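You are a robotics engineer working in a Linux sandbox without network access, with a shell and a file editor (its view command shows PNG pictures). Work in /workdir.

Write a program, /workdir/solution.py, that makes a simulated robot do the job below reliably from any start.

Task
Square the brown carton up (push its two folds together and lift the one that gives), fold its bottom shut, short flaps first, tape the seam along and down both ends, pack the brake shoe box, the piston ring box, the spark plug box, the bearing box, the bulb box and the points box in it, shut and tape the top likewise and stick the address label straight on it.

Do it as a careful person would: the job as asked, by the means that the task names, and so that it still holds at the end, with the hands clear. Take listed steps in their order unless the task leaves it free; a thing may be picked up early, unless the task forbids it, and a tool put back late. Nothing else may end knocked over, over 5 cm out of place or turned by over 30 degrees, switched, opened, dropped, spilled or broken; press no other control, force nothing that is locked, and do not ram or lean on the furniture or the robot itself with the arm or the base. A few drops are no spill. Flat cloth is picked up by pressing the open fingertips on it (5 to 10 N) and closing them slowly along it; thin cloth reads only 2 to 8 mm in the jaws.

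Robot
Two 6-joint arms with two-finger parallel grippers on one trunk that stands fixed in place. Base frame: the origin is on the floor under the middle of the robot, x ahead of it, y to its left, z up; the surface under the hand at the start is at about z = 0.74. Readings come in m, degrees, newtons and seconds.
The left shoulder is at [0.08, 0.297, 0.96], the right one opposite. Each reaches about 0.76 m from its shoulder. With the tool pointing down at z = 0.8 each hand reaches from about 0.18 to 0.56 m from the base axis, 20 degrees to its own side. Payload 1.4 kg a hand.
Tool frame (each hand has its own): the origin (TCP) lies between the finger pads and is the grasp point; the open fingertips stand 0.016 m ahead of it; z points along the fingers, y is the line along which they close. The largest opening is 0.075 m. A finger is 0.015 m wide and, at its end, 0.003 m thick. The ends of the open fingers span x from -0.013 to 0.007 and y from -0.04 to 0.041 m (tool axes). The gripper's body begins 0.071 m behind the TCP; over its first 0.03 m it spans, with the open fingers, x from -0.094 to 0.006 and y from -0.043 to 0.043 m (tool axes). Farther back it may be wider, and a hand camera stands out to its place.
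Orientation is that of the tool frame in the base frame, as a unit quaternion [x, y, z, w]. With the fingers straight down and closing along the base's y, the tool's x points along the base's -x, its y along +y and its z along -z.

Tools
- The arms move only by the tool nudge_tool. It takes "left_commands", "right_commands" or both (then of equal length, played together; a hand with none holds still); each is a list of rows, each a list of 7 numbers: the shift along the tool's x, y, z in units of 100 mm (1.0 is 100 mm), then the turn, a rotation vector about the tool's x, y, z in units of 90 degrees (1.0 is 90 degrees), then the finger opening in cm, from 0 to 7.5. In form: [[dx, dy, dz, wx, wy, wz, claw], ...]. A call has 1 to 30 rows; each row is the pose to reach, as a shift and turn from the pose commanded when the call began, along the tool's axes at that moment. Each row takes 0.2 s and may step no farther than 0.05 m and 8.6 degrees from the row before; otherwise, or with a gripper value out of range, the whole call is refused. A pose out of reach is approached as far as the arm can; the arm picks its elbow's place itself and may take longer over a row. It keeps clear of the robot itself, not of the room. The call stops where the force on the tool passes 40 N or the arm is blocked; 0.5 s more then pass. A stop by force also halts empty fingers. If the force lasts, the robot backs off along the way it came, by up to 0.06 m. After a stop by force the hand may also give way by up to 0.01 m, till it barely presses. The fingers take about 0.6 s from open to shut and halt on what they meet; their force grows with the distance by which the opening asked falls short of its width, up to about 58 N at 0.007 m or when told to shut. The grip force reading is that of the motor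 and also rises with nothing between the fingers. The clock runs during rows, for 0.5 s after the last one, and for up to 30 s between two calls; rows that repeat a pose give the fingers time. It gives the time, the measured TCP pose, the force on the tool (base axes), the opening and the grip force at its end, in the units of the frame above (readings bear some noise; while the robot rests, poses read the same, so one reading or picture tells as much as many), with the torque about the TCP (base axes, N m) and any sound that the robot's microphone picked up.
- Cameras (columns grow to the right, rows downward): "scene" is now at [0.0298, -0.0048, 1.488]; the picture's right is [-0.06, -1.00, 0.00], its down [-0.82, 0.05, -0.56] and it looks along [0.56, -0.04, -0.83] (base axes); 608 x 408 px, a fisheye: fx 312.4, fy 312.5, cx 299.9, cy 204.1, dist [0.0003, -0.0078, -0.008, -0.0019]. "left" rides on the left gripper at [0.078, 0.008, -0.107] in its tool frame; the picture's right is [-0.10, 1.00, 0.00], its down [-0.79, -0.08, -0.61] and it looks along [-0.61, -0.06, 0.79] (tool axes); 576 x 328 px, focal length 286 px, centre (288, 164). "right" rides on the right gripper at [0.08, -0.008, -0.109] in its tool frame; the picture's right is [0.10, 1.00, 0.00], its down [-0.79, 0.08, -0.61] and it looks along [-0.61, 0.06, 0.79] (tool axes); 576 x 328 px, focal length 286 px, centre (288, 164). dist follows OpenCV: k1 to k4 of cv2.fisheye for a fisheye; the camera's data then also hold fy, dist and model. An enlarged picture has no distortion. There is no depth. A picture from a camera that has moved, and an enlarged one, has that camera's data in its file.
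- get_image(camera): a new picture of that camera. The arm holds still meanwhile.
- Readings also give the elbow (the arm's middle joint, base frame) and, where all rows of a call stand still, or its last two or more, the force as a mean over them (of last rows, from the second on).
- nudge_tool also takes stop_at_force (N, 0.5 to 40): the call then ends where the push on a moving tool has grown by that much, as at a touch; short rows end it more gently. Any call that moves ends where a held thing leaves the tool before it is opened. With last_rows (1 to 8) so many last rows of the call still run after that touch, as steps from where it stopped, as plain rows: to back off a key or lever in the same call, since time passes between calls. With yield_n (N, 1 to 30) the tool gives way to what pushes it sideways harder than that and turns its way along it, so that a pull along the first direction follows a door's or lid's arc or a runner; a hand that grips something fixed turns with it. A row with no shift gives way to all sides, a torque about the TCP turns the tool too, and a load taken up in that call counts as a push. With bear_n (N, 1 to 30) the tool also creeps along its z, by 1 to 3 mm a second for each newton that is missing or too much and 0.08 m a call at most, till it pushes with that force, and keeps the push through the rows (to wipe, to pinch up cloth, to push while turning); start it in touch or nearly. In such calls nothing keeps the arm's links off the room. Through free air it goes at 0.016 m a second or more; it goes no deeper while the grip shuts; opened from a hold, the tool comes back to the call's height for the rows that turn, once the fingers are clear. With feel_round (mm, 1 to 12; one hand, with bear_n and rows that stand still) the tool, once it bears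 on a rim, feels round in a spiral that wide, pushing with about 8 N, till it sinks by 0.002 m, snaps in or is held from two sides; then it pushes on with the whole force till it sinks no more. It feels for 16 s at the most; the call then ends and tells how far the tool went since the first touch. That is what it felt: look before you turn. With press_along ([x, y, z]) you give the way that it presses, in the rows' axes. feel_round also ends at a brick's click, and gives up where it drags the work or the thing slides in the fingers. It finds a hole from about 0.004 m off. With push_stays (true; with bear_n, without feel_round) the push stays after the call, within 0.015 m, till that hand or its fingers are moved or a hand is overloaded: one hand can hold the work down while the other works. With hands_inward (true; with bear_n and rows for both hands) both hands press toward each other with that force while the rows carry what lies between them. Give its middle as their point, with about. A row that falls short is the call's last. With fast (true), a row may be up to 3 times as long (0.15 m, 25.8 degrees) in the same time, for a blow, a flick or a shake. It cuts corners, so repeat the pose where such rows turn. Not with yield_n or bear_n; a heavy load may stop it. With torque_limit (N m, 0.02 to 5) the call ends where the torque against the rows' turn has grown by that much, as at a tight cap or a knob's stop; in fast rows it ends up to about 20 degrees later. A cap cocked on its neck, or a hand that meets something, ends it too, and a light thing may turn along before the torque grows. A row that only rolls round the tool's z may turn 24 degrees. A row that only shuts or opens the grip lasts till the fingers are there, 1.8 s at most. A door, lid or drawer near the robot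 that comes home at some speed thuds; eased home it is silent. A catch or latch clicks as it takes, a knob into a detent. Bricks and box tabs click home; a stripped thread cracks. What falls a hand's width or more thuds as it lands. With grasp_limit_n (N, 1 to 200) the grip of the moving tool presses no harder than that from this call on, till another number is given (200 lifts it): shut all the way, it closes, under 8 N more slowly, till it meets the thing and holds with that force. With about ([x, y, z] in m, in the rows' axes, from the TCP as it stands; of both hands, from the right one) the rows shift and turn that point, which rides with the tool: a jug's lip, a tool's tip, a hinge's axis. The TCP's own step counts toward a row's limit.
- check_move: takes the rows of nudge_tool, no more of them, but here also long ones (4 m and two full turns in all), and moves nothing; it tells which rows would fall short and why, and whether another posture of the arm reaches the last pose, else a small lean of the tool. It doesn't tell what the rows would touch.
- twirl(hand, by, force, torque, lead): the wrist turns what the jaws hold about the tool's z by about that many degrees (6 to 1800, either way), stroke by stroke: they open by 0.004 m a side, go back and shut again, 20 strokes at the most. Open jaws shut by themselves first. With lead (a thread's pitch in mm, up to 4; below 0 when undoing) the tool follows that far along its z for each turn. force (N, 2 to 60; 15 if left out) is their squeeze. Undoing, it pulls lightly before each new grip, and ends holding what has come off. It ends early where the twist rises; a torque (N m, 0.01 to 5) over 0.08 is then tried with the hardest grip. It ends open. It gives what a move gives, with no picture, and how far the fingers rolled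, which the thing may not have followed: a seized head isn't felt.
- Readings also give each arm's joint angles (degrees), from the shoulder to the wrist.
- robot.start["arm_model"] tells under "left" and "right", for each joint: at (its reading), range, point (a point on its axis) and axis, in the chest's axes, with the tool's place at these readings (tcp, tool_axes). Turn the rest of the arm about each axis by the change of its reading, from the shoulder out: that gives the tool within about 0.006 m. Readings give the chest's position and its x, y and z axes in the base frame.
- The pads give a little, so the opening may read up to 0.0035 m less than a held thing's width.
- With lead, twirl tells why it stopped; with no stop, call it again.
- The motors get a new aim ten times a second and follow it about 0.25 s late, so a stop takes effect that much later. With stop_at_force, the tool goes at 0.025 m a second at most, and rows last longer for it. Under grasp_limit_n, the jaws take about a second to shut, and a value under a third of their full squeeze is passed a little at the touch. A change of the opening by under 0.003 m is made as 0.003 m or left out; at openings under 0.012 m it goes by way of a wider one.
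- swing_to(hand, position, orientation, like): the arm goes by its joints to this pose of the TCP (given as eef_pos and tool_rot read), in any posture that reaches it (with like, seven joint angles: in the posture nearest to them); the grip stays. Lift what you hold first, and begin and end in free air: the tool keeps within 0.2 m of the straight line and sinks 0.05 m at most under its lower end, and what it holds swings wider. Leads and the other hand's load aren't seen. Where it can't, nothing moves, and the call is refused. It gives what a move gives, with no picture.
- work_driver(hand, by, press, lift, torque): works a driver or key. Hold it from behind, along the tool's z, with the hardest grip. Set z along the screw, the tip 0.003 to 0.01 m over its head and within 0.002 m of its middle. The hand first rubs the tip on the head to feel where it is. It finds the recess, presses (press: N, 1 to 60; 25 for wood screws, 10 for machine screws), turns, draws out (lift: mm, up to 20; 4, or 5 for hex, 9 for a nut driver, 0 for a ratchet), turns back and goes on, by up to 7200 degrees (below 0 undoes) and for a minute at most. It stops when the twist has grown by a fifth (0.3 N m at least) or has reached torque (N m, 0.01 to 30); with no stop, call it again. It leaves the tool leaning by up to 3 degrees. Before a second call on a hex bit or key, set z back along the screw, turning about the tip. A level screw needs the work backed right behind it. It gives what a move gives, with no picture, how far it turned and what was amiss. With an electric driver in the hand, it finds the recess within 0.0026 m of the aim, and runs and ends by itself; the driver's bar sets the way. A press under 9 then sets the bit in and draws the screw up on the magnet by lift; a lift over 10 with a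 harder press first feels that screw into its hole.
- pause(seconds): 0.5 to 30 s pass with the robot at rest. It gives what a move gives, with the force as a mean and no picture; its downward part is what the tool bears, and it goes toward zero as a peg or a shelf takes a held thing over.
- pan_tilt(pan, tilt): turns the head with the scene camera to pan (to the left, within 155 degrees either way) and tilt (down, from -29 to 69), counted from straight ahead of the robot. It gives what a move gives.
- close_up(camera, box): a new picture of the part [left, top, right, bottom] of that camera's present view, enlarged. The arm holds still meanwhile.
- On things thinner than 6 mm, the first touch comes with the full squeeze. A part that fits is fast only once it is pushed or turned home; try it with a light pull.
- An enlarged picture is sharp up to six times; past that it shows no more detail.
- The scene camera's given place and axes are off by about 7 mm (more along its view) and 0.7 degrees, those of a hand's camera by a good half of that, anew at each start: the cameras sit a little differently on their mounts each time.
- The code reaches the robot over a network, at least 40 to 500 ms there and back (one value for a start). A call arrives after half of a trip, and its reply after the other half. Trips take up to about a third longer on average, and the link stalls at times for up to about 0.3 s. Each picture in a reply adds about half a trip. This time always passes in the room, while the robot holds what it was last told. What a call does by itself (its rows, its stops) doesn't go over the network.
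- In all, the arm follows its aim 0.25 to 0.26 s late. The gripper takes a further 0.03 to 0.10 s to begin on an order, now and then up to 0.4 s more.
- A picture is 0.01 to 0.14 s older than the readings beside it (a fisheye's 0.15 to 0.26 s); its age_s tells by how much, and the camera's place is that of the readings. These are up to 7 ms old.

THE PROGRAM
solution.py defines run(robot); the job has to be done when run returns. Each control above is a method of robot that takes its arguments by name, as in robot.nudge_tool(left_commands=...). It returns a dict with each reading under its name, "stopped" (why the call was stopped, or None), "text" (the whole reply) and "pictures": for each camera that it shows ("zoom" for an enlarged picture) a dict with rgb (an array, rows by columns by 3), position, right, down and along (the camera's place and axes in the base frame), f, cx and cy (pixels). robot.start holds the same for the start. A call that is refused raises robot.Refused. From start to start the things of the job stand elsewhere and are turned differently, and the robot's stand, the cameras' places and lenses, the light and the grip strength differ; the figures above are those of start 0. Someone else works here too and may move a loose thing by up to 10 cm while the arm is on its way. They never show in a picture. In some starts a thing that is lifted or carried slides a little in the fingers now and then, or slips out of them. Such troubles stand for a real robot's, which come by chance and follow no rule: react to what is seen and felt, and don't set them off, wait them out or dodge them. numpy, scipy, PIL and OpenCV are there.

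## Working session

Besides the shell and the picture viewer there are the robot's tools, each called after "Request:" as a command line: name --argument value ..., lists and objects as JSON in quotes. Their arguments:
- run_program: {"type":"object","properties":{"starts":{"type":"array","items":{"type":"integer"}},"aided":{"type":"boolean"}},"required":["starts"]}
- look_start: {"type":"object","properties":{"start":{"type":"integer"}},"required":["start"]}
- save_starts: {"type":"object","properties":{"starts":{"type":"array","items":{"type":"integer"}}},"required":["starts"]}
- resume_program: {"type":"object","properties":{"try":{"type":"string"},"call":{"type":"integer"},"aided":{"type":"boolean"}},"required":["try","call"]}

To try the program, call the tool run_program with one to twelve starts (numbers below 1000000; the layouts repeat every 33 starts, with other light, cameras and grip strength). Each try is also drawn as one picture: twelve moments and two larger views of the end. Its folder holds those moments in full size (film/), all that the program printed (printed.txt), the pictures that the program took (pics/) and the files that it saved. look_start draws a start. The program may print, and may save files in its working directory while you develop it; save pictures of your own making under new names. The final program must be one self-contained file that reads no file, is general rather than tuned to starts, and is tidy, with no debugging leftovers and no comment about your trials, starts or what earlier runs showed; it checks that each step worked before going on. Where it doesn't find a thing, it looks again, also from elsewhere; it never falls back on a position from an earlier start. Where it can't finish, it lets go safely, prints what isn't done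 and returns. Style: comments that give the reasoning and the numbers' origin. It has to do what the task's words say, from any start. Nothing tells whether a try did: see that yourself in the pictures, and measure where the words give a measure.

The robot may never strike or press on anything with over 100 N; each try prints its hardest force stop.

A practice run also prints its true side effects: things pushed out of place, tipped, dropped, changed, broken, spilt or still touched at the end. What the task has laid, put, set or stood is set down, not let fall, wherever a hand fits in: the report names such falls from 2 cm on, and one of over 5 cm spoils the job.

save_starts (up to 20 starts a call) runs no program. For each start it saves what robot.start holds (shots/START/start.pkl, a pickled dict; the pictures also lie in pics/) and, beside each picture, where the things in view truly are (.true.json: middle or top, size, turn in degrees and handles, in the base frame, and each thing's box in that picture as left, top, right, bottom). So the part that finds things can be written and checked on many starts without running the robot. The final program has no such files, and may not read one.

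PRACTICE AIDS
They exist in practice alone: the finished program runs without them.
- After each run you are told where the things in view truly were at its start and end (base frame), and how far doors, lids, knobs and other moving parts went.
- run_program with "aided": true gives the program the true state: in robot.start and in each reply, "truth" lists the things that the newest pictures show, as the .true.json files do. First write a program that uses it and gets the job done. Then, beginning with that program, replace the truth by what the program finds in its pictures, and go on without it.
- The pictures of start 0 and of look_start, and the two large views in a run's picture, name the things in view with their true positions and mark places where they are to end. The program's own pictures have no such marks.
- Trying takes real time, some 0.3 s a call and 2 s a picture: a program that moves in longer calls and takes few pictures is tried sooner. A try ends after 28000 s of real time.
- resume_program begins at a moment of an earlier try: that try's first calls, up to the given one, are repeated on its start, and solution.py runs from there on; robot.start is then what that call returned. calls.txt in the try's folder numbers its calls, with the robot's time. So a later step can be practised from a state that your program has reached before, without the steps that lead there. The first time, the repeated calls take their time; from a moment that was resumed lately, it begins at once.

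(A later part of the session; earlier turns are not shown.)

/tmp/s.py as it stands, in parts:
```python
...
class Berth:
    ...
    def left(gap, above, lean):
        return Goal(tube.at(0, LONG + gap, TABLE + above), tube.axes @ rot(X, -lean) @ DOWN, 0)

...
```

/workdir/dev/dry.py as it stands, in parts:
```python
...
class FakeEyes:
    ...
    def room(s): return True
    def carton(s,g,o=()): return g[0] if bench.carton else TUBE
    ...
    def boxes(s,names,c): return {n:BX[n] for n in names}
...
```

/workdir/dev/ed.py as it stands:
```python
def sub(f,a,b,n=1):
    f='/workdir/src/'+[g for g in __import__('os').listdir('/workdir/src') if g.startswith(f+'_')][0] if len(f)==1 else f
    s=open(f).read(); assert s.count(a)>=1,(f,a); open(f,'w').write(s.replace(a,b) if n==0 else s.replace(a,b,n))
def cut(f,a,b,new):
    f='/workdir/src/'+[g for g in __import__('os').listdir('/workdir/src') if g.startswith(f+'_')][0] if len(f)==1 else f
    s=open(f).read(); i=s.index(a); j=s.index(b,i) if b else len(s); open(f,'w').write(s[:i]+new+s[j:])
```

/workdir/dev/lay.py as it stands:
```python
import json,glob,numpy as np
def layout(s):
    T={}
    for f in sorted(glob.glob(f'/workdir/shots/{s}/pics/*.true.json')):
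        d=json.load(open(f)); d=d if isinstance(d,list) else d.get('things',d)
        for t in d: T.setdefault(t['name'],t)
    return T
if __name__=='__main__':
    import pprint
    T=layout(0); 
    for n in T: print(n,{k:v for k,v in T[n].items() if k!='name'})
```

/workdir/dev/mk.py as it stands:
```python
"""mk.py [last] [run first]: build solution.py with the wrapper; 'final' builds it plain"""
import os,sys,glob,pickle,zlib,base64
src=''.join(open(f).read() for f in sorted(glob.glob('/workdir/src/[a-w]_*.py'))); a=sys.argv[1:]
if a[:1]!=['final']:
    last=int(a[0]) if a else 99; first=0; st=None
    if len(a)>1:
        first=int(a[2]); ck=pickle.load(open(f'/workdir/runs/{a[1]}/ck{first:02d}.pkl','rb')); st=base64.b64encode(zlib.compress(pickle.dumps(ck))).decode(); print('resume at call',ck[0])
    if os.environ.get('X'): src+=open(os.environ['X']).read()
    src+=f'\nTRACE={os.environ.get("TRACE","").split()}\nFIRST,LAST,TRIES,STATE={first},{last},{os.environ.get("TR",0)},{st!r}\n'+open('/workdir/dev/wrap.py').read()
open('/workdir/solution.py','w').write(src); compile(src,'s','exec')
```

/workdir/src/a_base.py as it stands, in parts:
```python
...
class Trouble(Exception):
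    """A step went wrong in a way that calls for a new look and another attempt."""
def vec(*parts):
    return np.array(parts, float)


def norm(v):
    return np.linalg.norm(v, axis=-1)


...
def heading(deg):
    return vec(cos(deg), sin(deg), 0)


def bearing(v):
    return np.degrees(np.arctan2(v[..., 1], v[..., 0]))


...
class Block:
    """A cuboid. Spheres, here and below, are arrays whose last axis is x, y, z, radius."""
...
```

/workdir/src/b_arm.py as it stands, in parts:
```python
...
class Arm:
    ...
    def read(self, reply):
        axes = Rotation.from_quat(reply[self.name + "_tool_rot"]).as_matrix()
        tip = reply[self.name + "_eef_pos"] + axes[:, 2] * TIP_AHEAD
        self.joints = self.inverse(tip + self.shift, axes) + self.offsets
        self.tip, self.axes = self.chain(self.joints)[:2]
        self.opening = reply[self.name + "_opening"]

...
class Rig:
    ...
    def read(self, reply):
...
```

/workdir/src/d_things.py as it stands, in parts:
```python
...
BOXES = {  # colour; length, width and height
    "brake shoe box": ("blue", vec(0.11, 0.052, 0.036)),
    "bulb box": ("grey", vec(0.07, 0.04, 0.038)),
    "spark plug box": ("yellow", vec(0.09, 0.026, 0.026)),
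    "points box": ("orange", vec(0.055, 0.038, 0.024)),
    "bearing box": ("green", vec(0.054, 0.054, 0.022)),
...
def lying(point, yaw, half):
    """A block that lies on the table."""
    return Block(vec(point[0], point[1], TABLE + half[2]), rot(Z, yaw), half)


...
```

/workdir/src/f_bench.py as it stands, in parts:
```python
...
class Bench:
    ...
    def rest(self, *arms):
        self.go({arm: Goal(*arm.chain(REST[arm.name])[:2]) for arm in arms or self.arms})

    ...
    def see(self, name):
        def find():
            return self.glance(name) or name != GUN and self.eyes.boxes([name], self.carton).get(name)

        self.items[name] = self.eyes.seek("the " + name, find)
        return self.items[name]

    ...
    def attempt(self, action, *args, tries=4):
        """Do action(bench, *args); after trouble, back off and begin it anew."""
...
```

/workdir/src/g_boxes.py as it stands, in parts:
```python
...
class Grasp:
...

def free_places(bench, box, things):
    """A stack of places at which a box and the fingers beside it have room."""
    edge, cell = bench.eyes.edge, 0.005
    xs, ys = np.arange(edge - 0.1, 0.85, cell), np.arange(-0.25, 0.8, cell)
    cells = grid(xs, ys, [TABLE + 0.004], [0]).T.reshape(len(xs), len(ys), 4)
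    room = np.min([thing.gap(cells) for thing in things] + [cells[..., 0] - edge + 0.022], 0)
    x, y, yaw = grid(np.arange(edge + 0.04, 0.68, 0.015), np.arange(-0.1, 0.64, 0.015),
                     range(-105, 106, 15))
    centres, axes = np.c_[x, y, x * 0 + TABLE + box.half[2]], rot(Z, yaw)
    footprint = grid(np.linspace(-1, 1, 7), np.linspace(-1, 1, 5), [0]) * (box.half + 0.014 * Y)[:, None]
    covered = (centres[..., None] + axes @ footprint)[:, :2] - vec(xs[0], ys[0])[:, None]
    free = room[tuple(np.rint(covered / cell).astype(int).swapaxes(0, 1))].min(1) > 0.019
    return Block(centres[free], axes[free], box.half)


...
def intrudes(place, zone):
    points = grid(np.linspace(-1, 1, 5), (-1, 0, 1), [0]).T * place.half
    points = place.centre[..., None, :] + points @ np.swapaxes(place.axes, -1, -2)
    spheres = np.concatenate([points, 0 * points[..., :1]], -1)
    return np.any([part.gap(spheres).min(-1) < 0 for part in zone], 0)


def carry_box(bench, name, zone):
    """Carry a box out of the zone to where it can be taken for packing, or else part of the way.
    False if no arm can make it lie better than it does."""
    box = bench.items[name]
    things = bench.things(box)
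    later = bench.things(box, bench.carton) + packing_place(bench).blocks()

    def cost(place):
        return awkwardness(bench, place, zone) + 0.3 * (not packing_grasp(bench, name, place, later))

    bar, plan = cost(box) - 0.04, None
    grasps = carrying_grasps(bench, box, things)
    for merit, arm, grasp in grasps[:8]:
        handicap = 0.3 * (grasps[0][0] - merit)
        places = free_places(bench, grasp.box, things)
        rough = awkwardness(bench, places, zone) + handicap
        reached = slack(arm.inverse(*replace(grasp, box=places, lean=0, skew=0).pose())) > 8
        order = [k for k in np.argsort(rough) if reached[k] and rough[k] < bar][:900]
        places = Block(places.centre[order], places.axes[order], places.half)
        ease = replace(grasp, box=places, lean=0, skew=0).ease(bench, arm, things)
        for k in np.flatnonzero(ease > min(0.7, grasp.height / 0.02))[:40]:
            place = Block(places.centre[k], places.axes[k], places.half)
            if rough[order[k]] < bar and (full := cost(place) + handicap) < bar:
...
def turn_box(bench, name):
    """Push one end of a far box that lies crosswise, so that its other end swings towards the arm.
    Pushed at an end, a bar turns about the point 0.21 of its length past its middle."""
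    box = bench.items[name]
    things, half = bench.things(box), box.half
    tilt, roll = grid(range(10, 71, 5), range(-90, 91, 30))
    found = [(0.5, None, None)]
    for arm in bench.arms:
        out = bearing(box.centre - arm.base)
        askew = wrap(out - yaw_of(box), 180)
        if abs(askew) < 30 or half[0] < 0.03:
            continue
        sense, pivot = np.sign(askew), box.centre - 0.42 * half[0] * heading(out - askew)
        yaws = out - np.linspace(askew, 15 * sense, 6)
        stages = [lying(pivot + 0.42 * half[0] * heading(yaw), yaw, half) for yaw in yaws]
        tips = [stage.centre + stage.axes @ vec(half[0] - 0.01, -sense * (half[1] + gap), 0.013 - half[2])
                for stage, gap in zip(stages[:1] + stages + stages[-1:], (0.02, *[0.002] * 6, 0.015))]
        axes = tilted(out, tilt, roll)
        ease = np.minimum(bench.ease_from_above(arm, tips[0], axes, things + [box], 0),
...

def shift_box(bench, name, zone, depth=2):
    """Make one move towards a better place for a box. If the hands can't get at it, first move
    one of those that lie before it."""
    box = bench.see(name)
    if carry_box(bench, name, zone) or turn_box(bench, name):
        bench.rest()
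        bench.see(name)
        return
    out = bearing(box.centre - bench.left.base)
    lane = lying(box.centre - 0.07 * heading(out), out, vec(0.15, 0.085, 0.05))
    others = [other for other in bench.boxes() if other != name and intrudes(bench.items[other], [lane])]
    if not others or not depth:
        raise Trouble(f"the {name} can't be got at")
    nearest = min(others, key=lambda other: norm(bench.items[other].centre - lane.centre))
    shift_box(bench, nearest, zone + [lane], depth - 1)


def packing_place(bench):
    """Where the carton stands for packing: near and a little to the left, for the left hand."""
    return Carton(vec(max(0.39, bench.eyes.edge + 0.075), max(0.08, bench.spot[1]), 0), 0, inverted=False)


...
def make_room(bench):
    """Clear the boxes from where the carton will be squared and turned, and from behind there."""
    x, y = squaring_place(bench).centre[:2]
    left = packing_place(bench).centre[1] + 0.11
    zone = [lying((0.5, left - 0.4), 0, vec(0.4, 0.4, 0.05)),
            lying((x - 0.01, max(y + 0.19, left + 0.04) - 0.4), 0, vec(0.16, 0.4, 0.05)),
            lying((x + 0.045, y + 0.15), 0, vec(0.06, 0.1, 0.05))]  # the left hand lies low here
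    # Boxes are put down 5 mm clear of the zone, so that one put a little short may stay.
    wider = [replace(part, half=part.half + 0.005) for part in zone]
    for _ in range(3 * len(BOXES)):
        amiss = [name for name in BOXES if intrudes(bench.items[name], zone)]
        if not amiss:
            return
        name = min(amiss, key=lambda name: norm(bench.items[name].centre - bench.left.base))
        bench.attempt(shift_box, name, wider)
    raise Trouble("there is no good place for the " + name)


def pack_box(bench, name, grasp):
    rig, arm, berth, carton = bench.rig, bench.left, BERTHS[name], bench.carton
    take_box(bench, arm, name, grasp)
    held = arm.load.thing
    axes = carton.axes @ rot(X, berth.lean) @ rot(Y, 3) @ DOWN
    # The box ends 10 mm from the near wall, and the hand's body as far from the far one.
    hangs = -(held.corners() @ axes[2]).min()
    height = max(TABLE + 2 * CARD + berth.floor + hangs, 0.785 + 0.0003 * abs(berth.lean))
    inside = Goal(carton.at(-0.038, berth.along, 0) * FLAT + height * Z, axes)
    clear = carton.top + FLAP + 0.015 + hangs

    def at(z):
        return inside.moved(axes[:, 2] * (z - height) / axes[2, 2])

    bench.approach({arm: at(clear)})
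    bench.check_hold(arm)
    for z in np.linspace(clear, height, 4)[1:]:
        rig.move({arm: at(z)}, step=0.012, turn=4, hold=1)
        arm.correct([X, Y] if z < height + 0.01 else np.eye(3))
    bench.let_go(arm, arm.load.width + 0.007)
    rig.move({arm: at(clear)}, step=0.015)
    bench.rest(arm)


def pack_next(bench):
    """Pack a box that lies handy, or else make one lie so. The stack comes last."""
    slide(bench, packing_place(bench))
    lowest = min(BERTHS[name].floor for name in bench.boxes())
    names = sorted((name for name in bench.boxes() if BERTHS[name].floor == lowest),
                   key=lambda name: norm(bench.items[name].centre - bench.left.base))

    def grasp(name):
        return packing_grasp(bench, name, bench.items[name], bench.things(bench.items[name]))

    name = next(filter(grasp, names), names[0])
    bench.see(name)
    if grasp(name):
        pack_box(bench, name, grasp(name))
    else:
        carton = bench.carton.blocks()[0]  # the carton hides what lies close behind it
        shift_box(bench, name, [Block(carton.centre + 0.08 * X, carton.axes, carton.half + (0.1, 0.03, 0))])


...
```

View /workdir/v/m.png

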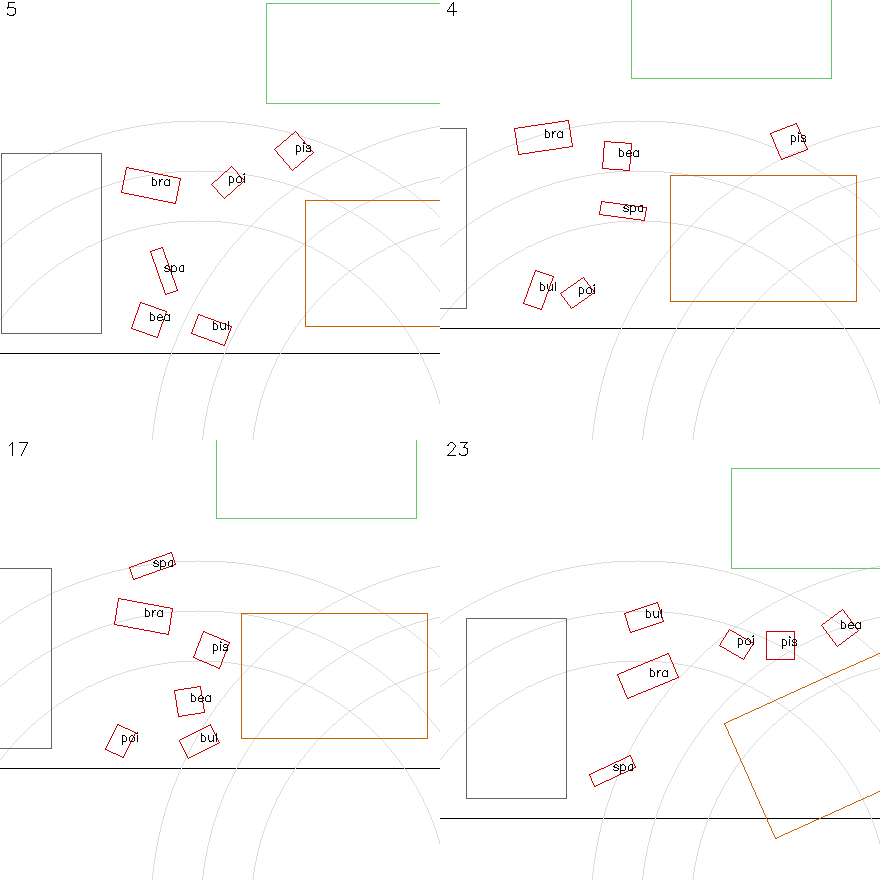

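```bash
cd /workdir/dev; python - <<'E'
exec(open('ed.py').read())
sub('g','''def free_places(bench, box, things):
    """A stack of places at which a box and the fingers beside it have room."""''','''def free_places(bench, box, things, spacing):
    """A stack of places at which a box and the fingers beside it keep a spacing from all else."""''')
sub('g',"cells[..., 0] - edge + 0.022], 0)","cells[..., 0] - edge + spacing], 0)")
sub('g',".min(1) > 0.019",".min(1) > spacing")
sub('g','''def carry_box(bench, name, zone):''','''def carry_box(bench, name, zone, spacing):''')
sub('g',"free_places(bench, grasp.box, things)","free_places(bench, grasp.box, things, spacing)")
sub('g',"if abs(askew) < 30 or half[0] < 0.03:","if abs(askew) < 30 or half[0] < 0.03 or norm((box.centre - arm.base)[:2]) < 0.48:")
cut('g','def shift_box(','def packing_place(','''def shift_box(bench, name, zone, depth=2):
    """Make one move towards a better place for a box; False if there is none. If the hands can't
    get at it, first move one of those that lie before it."""
    box = bench.see(name)
    if (any(carry_box(bench, name, zone, spacing) for spacing in (0.019, 0.01))
            or turn_box(bench, name)):
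        bench.rest()
        return bool(bench.see(name))
    out = bearing(box.centre - bench.left.base)
    lane = lying(box.centre - 0.07 * heading(out), out, vec(0.15, 0.085, 0.05))
    others = sorted((other for other in bench.boxes()
                     if depth and other != name and intrudes(bench.items[other], [lane])),
                    key=lambda other: norm(bench.items[other].centre - lane.centre))
    return any(shift_box(bench, other, zone + [lane], depth - 1) for other in others)


''')
cut('g','''    for _ in range(3 * len(BOXES)):
        amiss''','def pack_box(','''    names = list(BOXES)
    for _ in range(3 * len(BOXES)):
        amiss = [name for name in names if intrudes(bench.items[name], zone)]
        if not amiss:
            return
        name = min(amiss, key=lambda name: norm(bench.items[name].centre - bench.left.base))
        if not bench.attempt(shift_box, name, wider):
            names.remove(name)  # at worst the carton will push it aside


''')
sub('g','''        shift_box(bench, name, [Block(carton.centre + 0.08 * X, carton.axes, carton.half + (0.1, 0.03, 0))])
''','''        zone = [Block(carton.centre + 0.08 * X, carton.axes, carton.half + (0.1, 0.03, 0))]
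        if not any(shift_box(bench, name, zone) for name in names):
            raise Trouble(f"the {name} can't be got at")
''')
E
sed -n '/def pack_next/,$p' ../src/g_boxes.py | head -28
(B=1 Q=1 timeout 550 python dry.py 17 23 10 12 13 > /tmp/a.txt 2>&1 &) ; B=1 Q=1 timeout 500 python dry.py 5 4 2 32 11 2>&1 | cut -c1-400; sleep 20; cut -c1-400 /tmp/a.txt
```

```text
def pack_next(bench):
    """Pack a box that lies handy, or else make one lie so. The stack comes last."""
    slide(bench, packing_place(bench))
    lowest = min(BERTHS[name].floor for name in bench.boxes())
    names = sorted((name for name in bench.boxes() if BERTHS[name].floor == lowest),
                   key=lambda name: norm(bench.items[name].centre - bench.left.base))

    def grasp(name):
        return packing_grasp(bench, name, bench.items[name], bench.things(bench.items[name]))

    name = next(filter(grasp, names), names[0])
    bench.see(name)
    if grasp(name):
        pack_box(bench, name, grasp(name))
    else:
        carton = bench.carton.blocks()[0]  # the carton hides what lies close behind it
        zone = [Block(carton.centre + 0.08 * X, carton.axes, carton.half + (0.1, 0.03, 0))]
        if not any(shift_box(bench, name, zone) for name in names):
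            raise Trouble(f"the {name} can't be got at")


def pack(bench):
    for _ in range(4 * len(BOXES)):
        if not bench.boxes():
            return
        bench.attempt(pack_next)
    raise Trouble("the boxes don't come to hand")

== start 5 0.293 -0.583
   making room  {} l:bul(-2,35) >0.36,0.30 l:pis(52,28,l0,s20) >0.47,0.30 l:pis(-2,22) >0.45,0.43
   packing the boxes  {'lean': (12, 'left', [0.36, 0.1, 0.97], 'miss 0')} l:bul(10,20) l:poi(30,18) l:spa(2,14) >0.44,0.33 l:spa(20,22) l:bra(30,40,l-7,s0) >0.45,0.32 l:bra(10,26) l:bea(0,20) l:pis(0,20)
== start 4 0.343 -0.433
   making room  {} l:poi(-2,22) >0.38,0.43 l:spa(14,40) >0.53,0.50 r:pis(52,9) >0.38,0.32 l:pis(-2,22) >0.50,0.56
   packing the boxes  {'lean': (13, 'left', [0.39, 0.1, 0.96], 'miss 0'), 'lbra': -0.018} l:poi(20,18) l:bul(10,20) l:spa(20,22) TURN bra l:bra(54,40) >0.41,0.38 l:bra(10,26) l:bea(34,22) >0.41,0.38 l:bea(0,20) l:pis(0,20)
== start 2 0.343 -0.533
   making room  {} l:bul(-2,35) >0.41,0.38 l:spa(-2,40) >0.40,0.45 l:bea(18,22) >0.49,0.41 l:pis(56,9,l0,s-20) >0.58,0.41
   packing the boxes  {'lean': (13, 'left', [0.39, 0.1, 0.96], 'miss 0')} l:bul(10,20) l:spa(20,22) l:poi(38,14) >0.40,0.38 l:poi(20,18) l:bra(54,40,l-7,s-20) >0.41,0.30 l:bra(10,26) l:bea(0,20) l:pis(-5,20)
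== start 32 0.293 -0.633
   making room  {} l:spa(-2,40) >0.42,0.38 l:bea(2,22) >0.47,0.32 r:pis(52,22) >0.45,0.23 l:pis(-2,22) >0.33,0.38 l:poi(56,9) >0.65,0.24
   packing the boxes  {'lean': (12, 'left', [0.36, 0.1, 0.97], 'miss 0')} l:bul(10,20) l:spa(20,22) l:bra(25,26) l:poi(30,18) l:bea(0,20) l:pis(0,20)
== start 11 0.293 -0.533
   making room  {} l:poi(-2,22) >0.38,0.32 l:bea(-2,22) >0.45,0.50
   packing the boxes  {'lean': (11, 'left', [0.36, 0.1, 0.96], 'miss 0')} l:poi(20,18) l:spa(20,22) l:bul(10,20) l:bra(2,40,l-16,s0) >0.42,0.38 l:bra(10,26) l:bea(0,20) l:pis(52,28) >0.42,0.38 l:pis(0,20)
== start 17 0.343 -0.483
   making room  {} l:bul(-2,35) >0.38,0.36 l:bea(-2,22) >0.49,0.44 l:pis(-2,22) >0.46,0.53
   packing the boxes  {'lean': (13, 'left', [0.39, 0.1, 0.96], 'miss 0'), 'lspa': -0.012} l:bul(10,20) l:poi(20,18) l:bra(58,40,l-7,s0) >0.43,0.33 l:bra(10,26) TURN spa l:spa(56,40) >0.41,0.36 l:spa(20,22) l:bea(0,20) l:pis(0,20)
== start 23 0.243 -0.633
   making room  {} l:bra(-2,40) >0.45,0.36 l:poi(22,14) >0.49,0.30 l:pis(52,28) >0.57,0.38 r:bea(38,22) >0.28,0.28
   packing the boxes  {'lean': (11, 'left', [0.36, 0.1, 0.96], 'miss 0')} l:spa(20,22) l:bra(10,26) l:poi(20,18) l:bul(-2,35,l-16,s0) >0.42,0.38 l:bul(10,20) l:bea(0,20) l:pis(0,20)
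== start 10 0.293 -0.483
   making room  {} l:bra(-2,40) >0.41,0.43 l:poi(2,22) >0.51,0.44 l:pis(-2,22) >0.35,0.52
   packing the boxes  {'lean': (11, 'left', [0.36, 0.1, 0.96], 'miss 0'), 'lspa': -0.011} l:bra(10,26) l:bul(10,20) l:poi(20,18) TURN spa l:spa(42,40) >0.42,0.38 l:spa(20,22) l:bea(34,22) >0.42,0.38 l:bea(0,20) l:pis(0,20)
== start 12 0.293 -0.533
   making room  {} l:pis(-2,22) >0.39,0.41 l:bul(-2,35) >0.47,0.45 l:spa(-2,40) >0.50,0.38 l:bea(-2,22) >0.33,0.35 l:poi(46,14) >0.35,0.47
   packing the boxes  {'lean': (11, 'left', [0.36, 0.1, 0.96], 'miss 0'), 'lbra': -0.014} l:poi(20,18) l:bul(10,20) l:spa(20,22) TURN bra l:bra(42,40) >0.45,0.32 l:bra(10,26) l:bea(0,20) l:pis(0,20)
== start 13 0.243 -0.583
   making room  {} l:bea(-2,22) >0.36,0.35 l:bul(-2,35) >0.36,0.44 l:pis(-2,22) >0.52,0.35 l:poi(10,22) >0.54,0.44
   packing the boxes  {'lean': (11, 'left', [0.36, 0.1, 0.96], 'miss 0'), 'lspa': -0.011} l:bul(10,20) l:bra(10,26) l:poi(20,18) TURN spa l:spa(42,40) >0.43,0.43 l:spa(20,22) l:bea(0,20) l:pis(0,20)
```

```bash
cd /workdir/dev; python mk.py; cat wrap.py | head -80; df -h /workdir | tail -1
```

```text
# ================================================================ development wrapper
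import pickle, base64, zlib, time, traceback
np.set_printoptions(precision=3, suppress=True, linewidth=220)
class D: trace = False; n = 0; t = 0; truth = {}; fresh = {}; log = open('log.txt', 'w', buffering=1); views = []; rec = open('eyes.pkl', 'wb'); bench = None; last = None
def note(*a): print('%3d %6.1f' % (D.n, D.t), *a, file=D.log)
def freeze(o):
    if isinstance(o, Arm) and freeze.deep: return ('@arm', o.name)
    if type(o).__name__ in ('Goal', 'Load', 'Block', 'Tube', 'Carton', 'Gun'): return ('@', type(o).__name__, freeze(vars(o)))
    if isinstance(o, dict): return {k: freeze(v) for k, v in o.items()}
    if isinstance(o, (list, tuple)): return [freeze(v) for v in o]
    return o
freeze.deep = True
def thaw(o):
    if isinstance(o, tuple) and o[0] == '@': return globals()[o[1]](**thaw(o[2]))
    if isinstance(o, dict): return {k: thaw(v) for k, v in o.items()}
    if isinstance(o, list): return [thaw(v) for v in o]
    return o
def parts_of(b): return {'bench': b, 'eyes': b.eyes, 'left': b.left, 'right': b.right}
def snapshot(b): return {k: freeze({n: v for n, v in vars(o).items() if n not in ('rig', 'eyes', 'left', 'right', 'arms', 'head')}) for k, o in parts_of(b).items()}
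class Proxy:
    def __init__(s, r): s.r = r; s.start = r.start; s.Refused = r.Refused
    def __getattr__(s, name):
        def call(**k):
            rep = getattr(s.r, name)(**k)
            if name == 'check_move': return rep
            D.n += 1; D.t = rep.get('t', D.t); D.last = rep
            D.fresh = {t['name']: t for t in rep.get('truth') or []}; D.truth.update(D.fresh)
            x = [l for l in rep['text'].split('\n') if l.startswith(('heard', 'stopped')) or 'reach' in l]
            if rep['stopped'] or x: note('   !', rep['stopped'] or '', *[l[:150] for l in x])
            return rep
        return call
def true_carton():
    T = D.truth; t = T.get('brown carton')
    if not t: return ''
    o = 'T%s y%d t%d' % (np.array(t['centre']), wrap(t['yaw'] + 90 - 45, 180) + 45, t['tilt'])
    if t['tilt'] > 80:
        y = t['yaw'] + 90; c = vec(*t['centre']) + heading(y) * SHORT; o = 'T%s y%d t%d' % (c, wrap(y - 45, 180) + 45, t['tilt'])
    return o + ' ' + ' '.join(''.join(w[0] for w in n.split()[2:]) + '=%.0f' % v['now'] for n, v in sorted(T.items()) if n.startswith('brown carton') and 'now' in v and abs(v['now']) > 3 and (n.endswith('flap') or 'right' in n))
def overlay(v, parts, name):
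    im = cv2.resize(v.picture['rgb'], v.shape[::-1], interpolation=cv2.INTER_AREA)[..., ::-1].copy()
    im[v.hidden] = im[v.hidden] // 2 + np.uint8([60, 0, 0])
    for p in parts: cv2.drawContours(im, cv2.findContours(v.draw([p]), 0, 1)[0], -1, (0, 255, 0))
    cv2.imwrite('o%03d_%s.jpg' % (D.n, name), im)
def watch(cls, name, after):
    f = getattr(cls, name)
    def g(s, *a, **k):
        D.views = []; r = f(s, *a, **k)
        try:
            after(s, r, *a)
            pickle.dump(dict(n=D.n, name=name, args=freeze(a), result=freeze(r) if name != 'fingertip' else None, views=[v[:2] for v in D.views], state=snapshot(D.bench), truth=dict(D.truth)), D.rec); D.rec.flush()
        except Exception: note(traceback.format_exc())
        return r
    setattr(cls, name, g)
_view = Eyes.view
def view(s, *a, **k):
    v = _view(s, *a, **k); D.views.append((int(v.picture['rgb'].sum()), np.packbits(v.hidden), v)); return v
Eyes.view = view
def a_carton(s, r, g, *a):
    note('carton', r and '%s %s' % (type(r).__name__, r.numbers().round(3)), true_carton()); overlay(D.views[-1][2], (r or g[0]).parts(), 'carton')
def err(r, n, turn=0, period=180):
    t = D.truth.get(n)
    if not r or not t: return r and (r.centre, round(yaw_of(r)))
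    c = r.origin if isinstance(r, Gun) else r.centre
    return '%s y%.0f err %s %.0f%s' % (c, yaw_of(r), ((c - t['centre']) * 1e3).round(), wrap(yaw_of(r) - t['yaw'] - turn, period), ' tilt %d' % t['tilt'] if t['tilt'] else '')
def a_box(s, r, n, g, c): note(n, err(r, n, 0, 90)); (r or overlay(D.views[-1][2], g.parts(), 'box'))
def a_gun(s, r, *a): note('gun', err(r, 'red tape gun', 0, 360)); overlay(D.views[-1][2], r.parts() if r else [], 'gun')
def a_label(s, r, *a): note('label', err(r, 'address label', 90)); overlay(D.views[-1][2], r.parts() if r else [], 'label')
def world(arm, g): return Gun(arm.tip + arm.axes @ g.origin, arm.axes @ g.axes)
def a_held(s, r, arm, h):
    t = D.fresh.get('red tape gun'); w = world(arm, r or h)
    note('held gun', bool(r), 'roller moved', ((w.at(Gun.ROLLER) - world(arm, h).at(Gun.ROLLER)) * 1e3).round(), t and ('origin err', ((w.origin - t['centre']) * 1e3).round(), 'handle err', ((w.at(vec(-.094, -.016, 0)) - t['handles'][0]) * 1e3).round()))
    overlay(D.views[-1][2], w.parts(), 'held')
watch(Eyes, 'carton', a_carton); watch(Eyes, 'box', a_box); watch(Eyes, 'gun', a_gun); watch(Eyes, 'label', a_label); watch(Eyes, 'held_gun', a_held)
watch(Eyes, 'fingertip', lambda s, r, arm: note('tip', arm.name, arm.tip, r and ((r[1] - r[0].project(arm.tip)) / r[0].scale(arm.tip) * 1e3).round(1)))
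_move = Rig.move
def move(s, paths, *a, **k):
    first = next(iter(paths.values()))
    if D.trace and isinstance(first, list):
/dev/vda        252G  3.4G   78G   5% /
```

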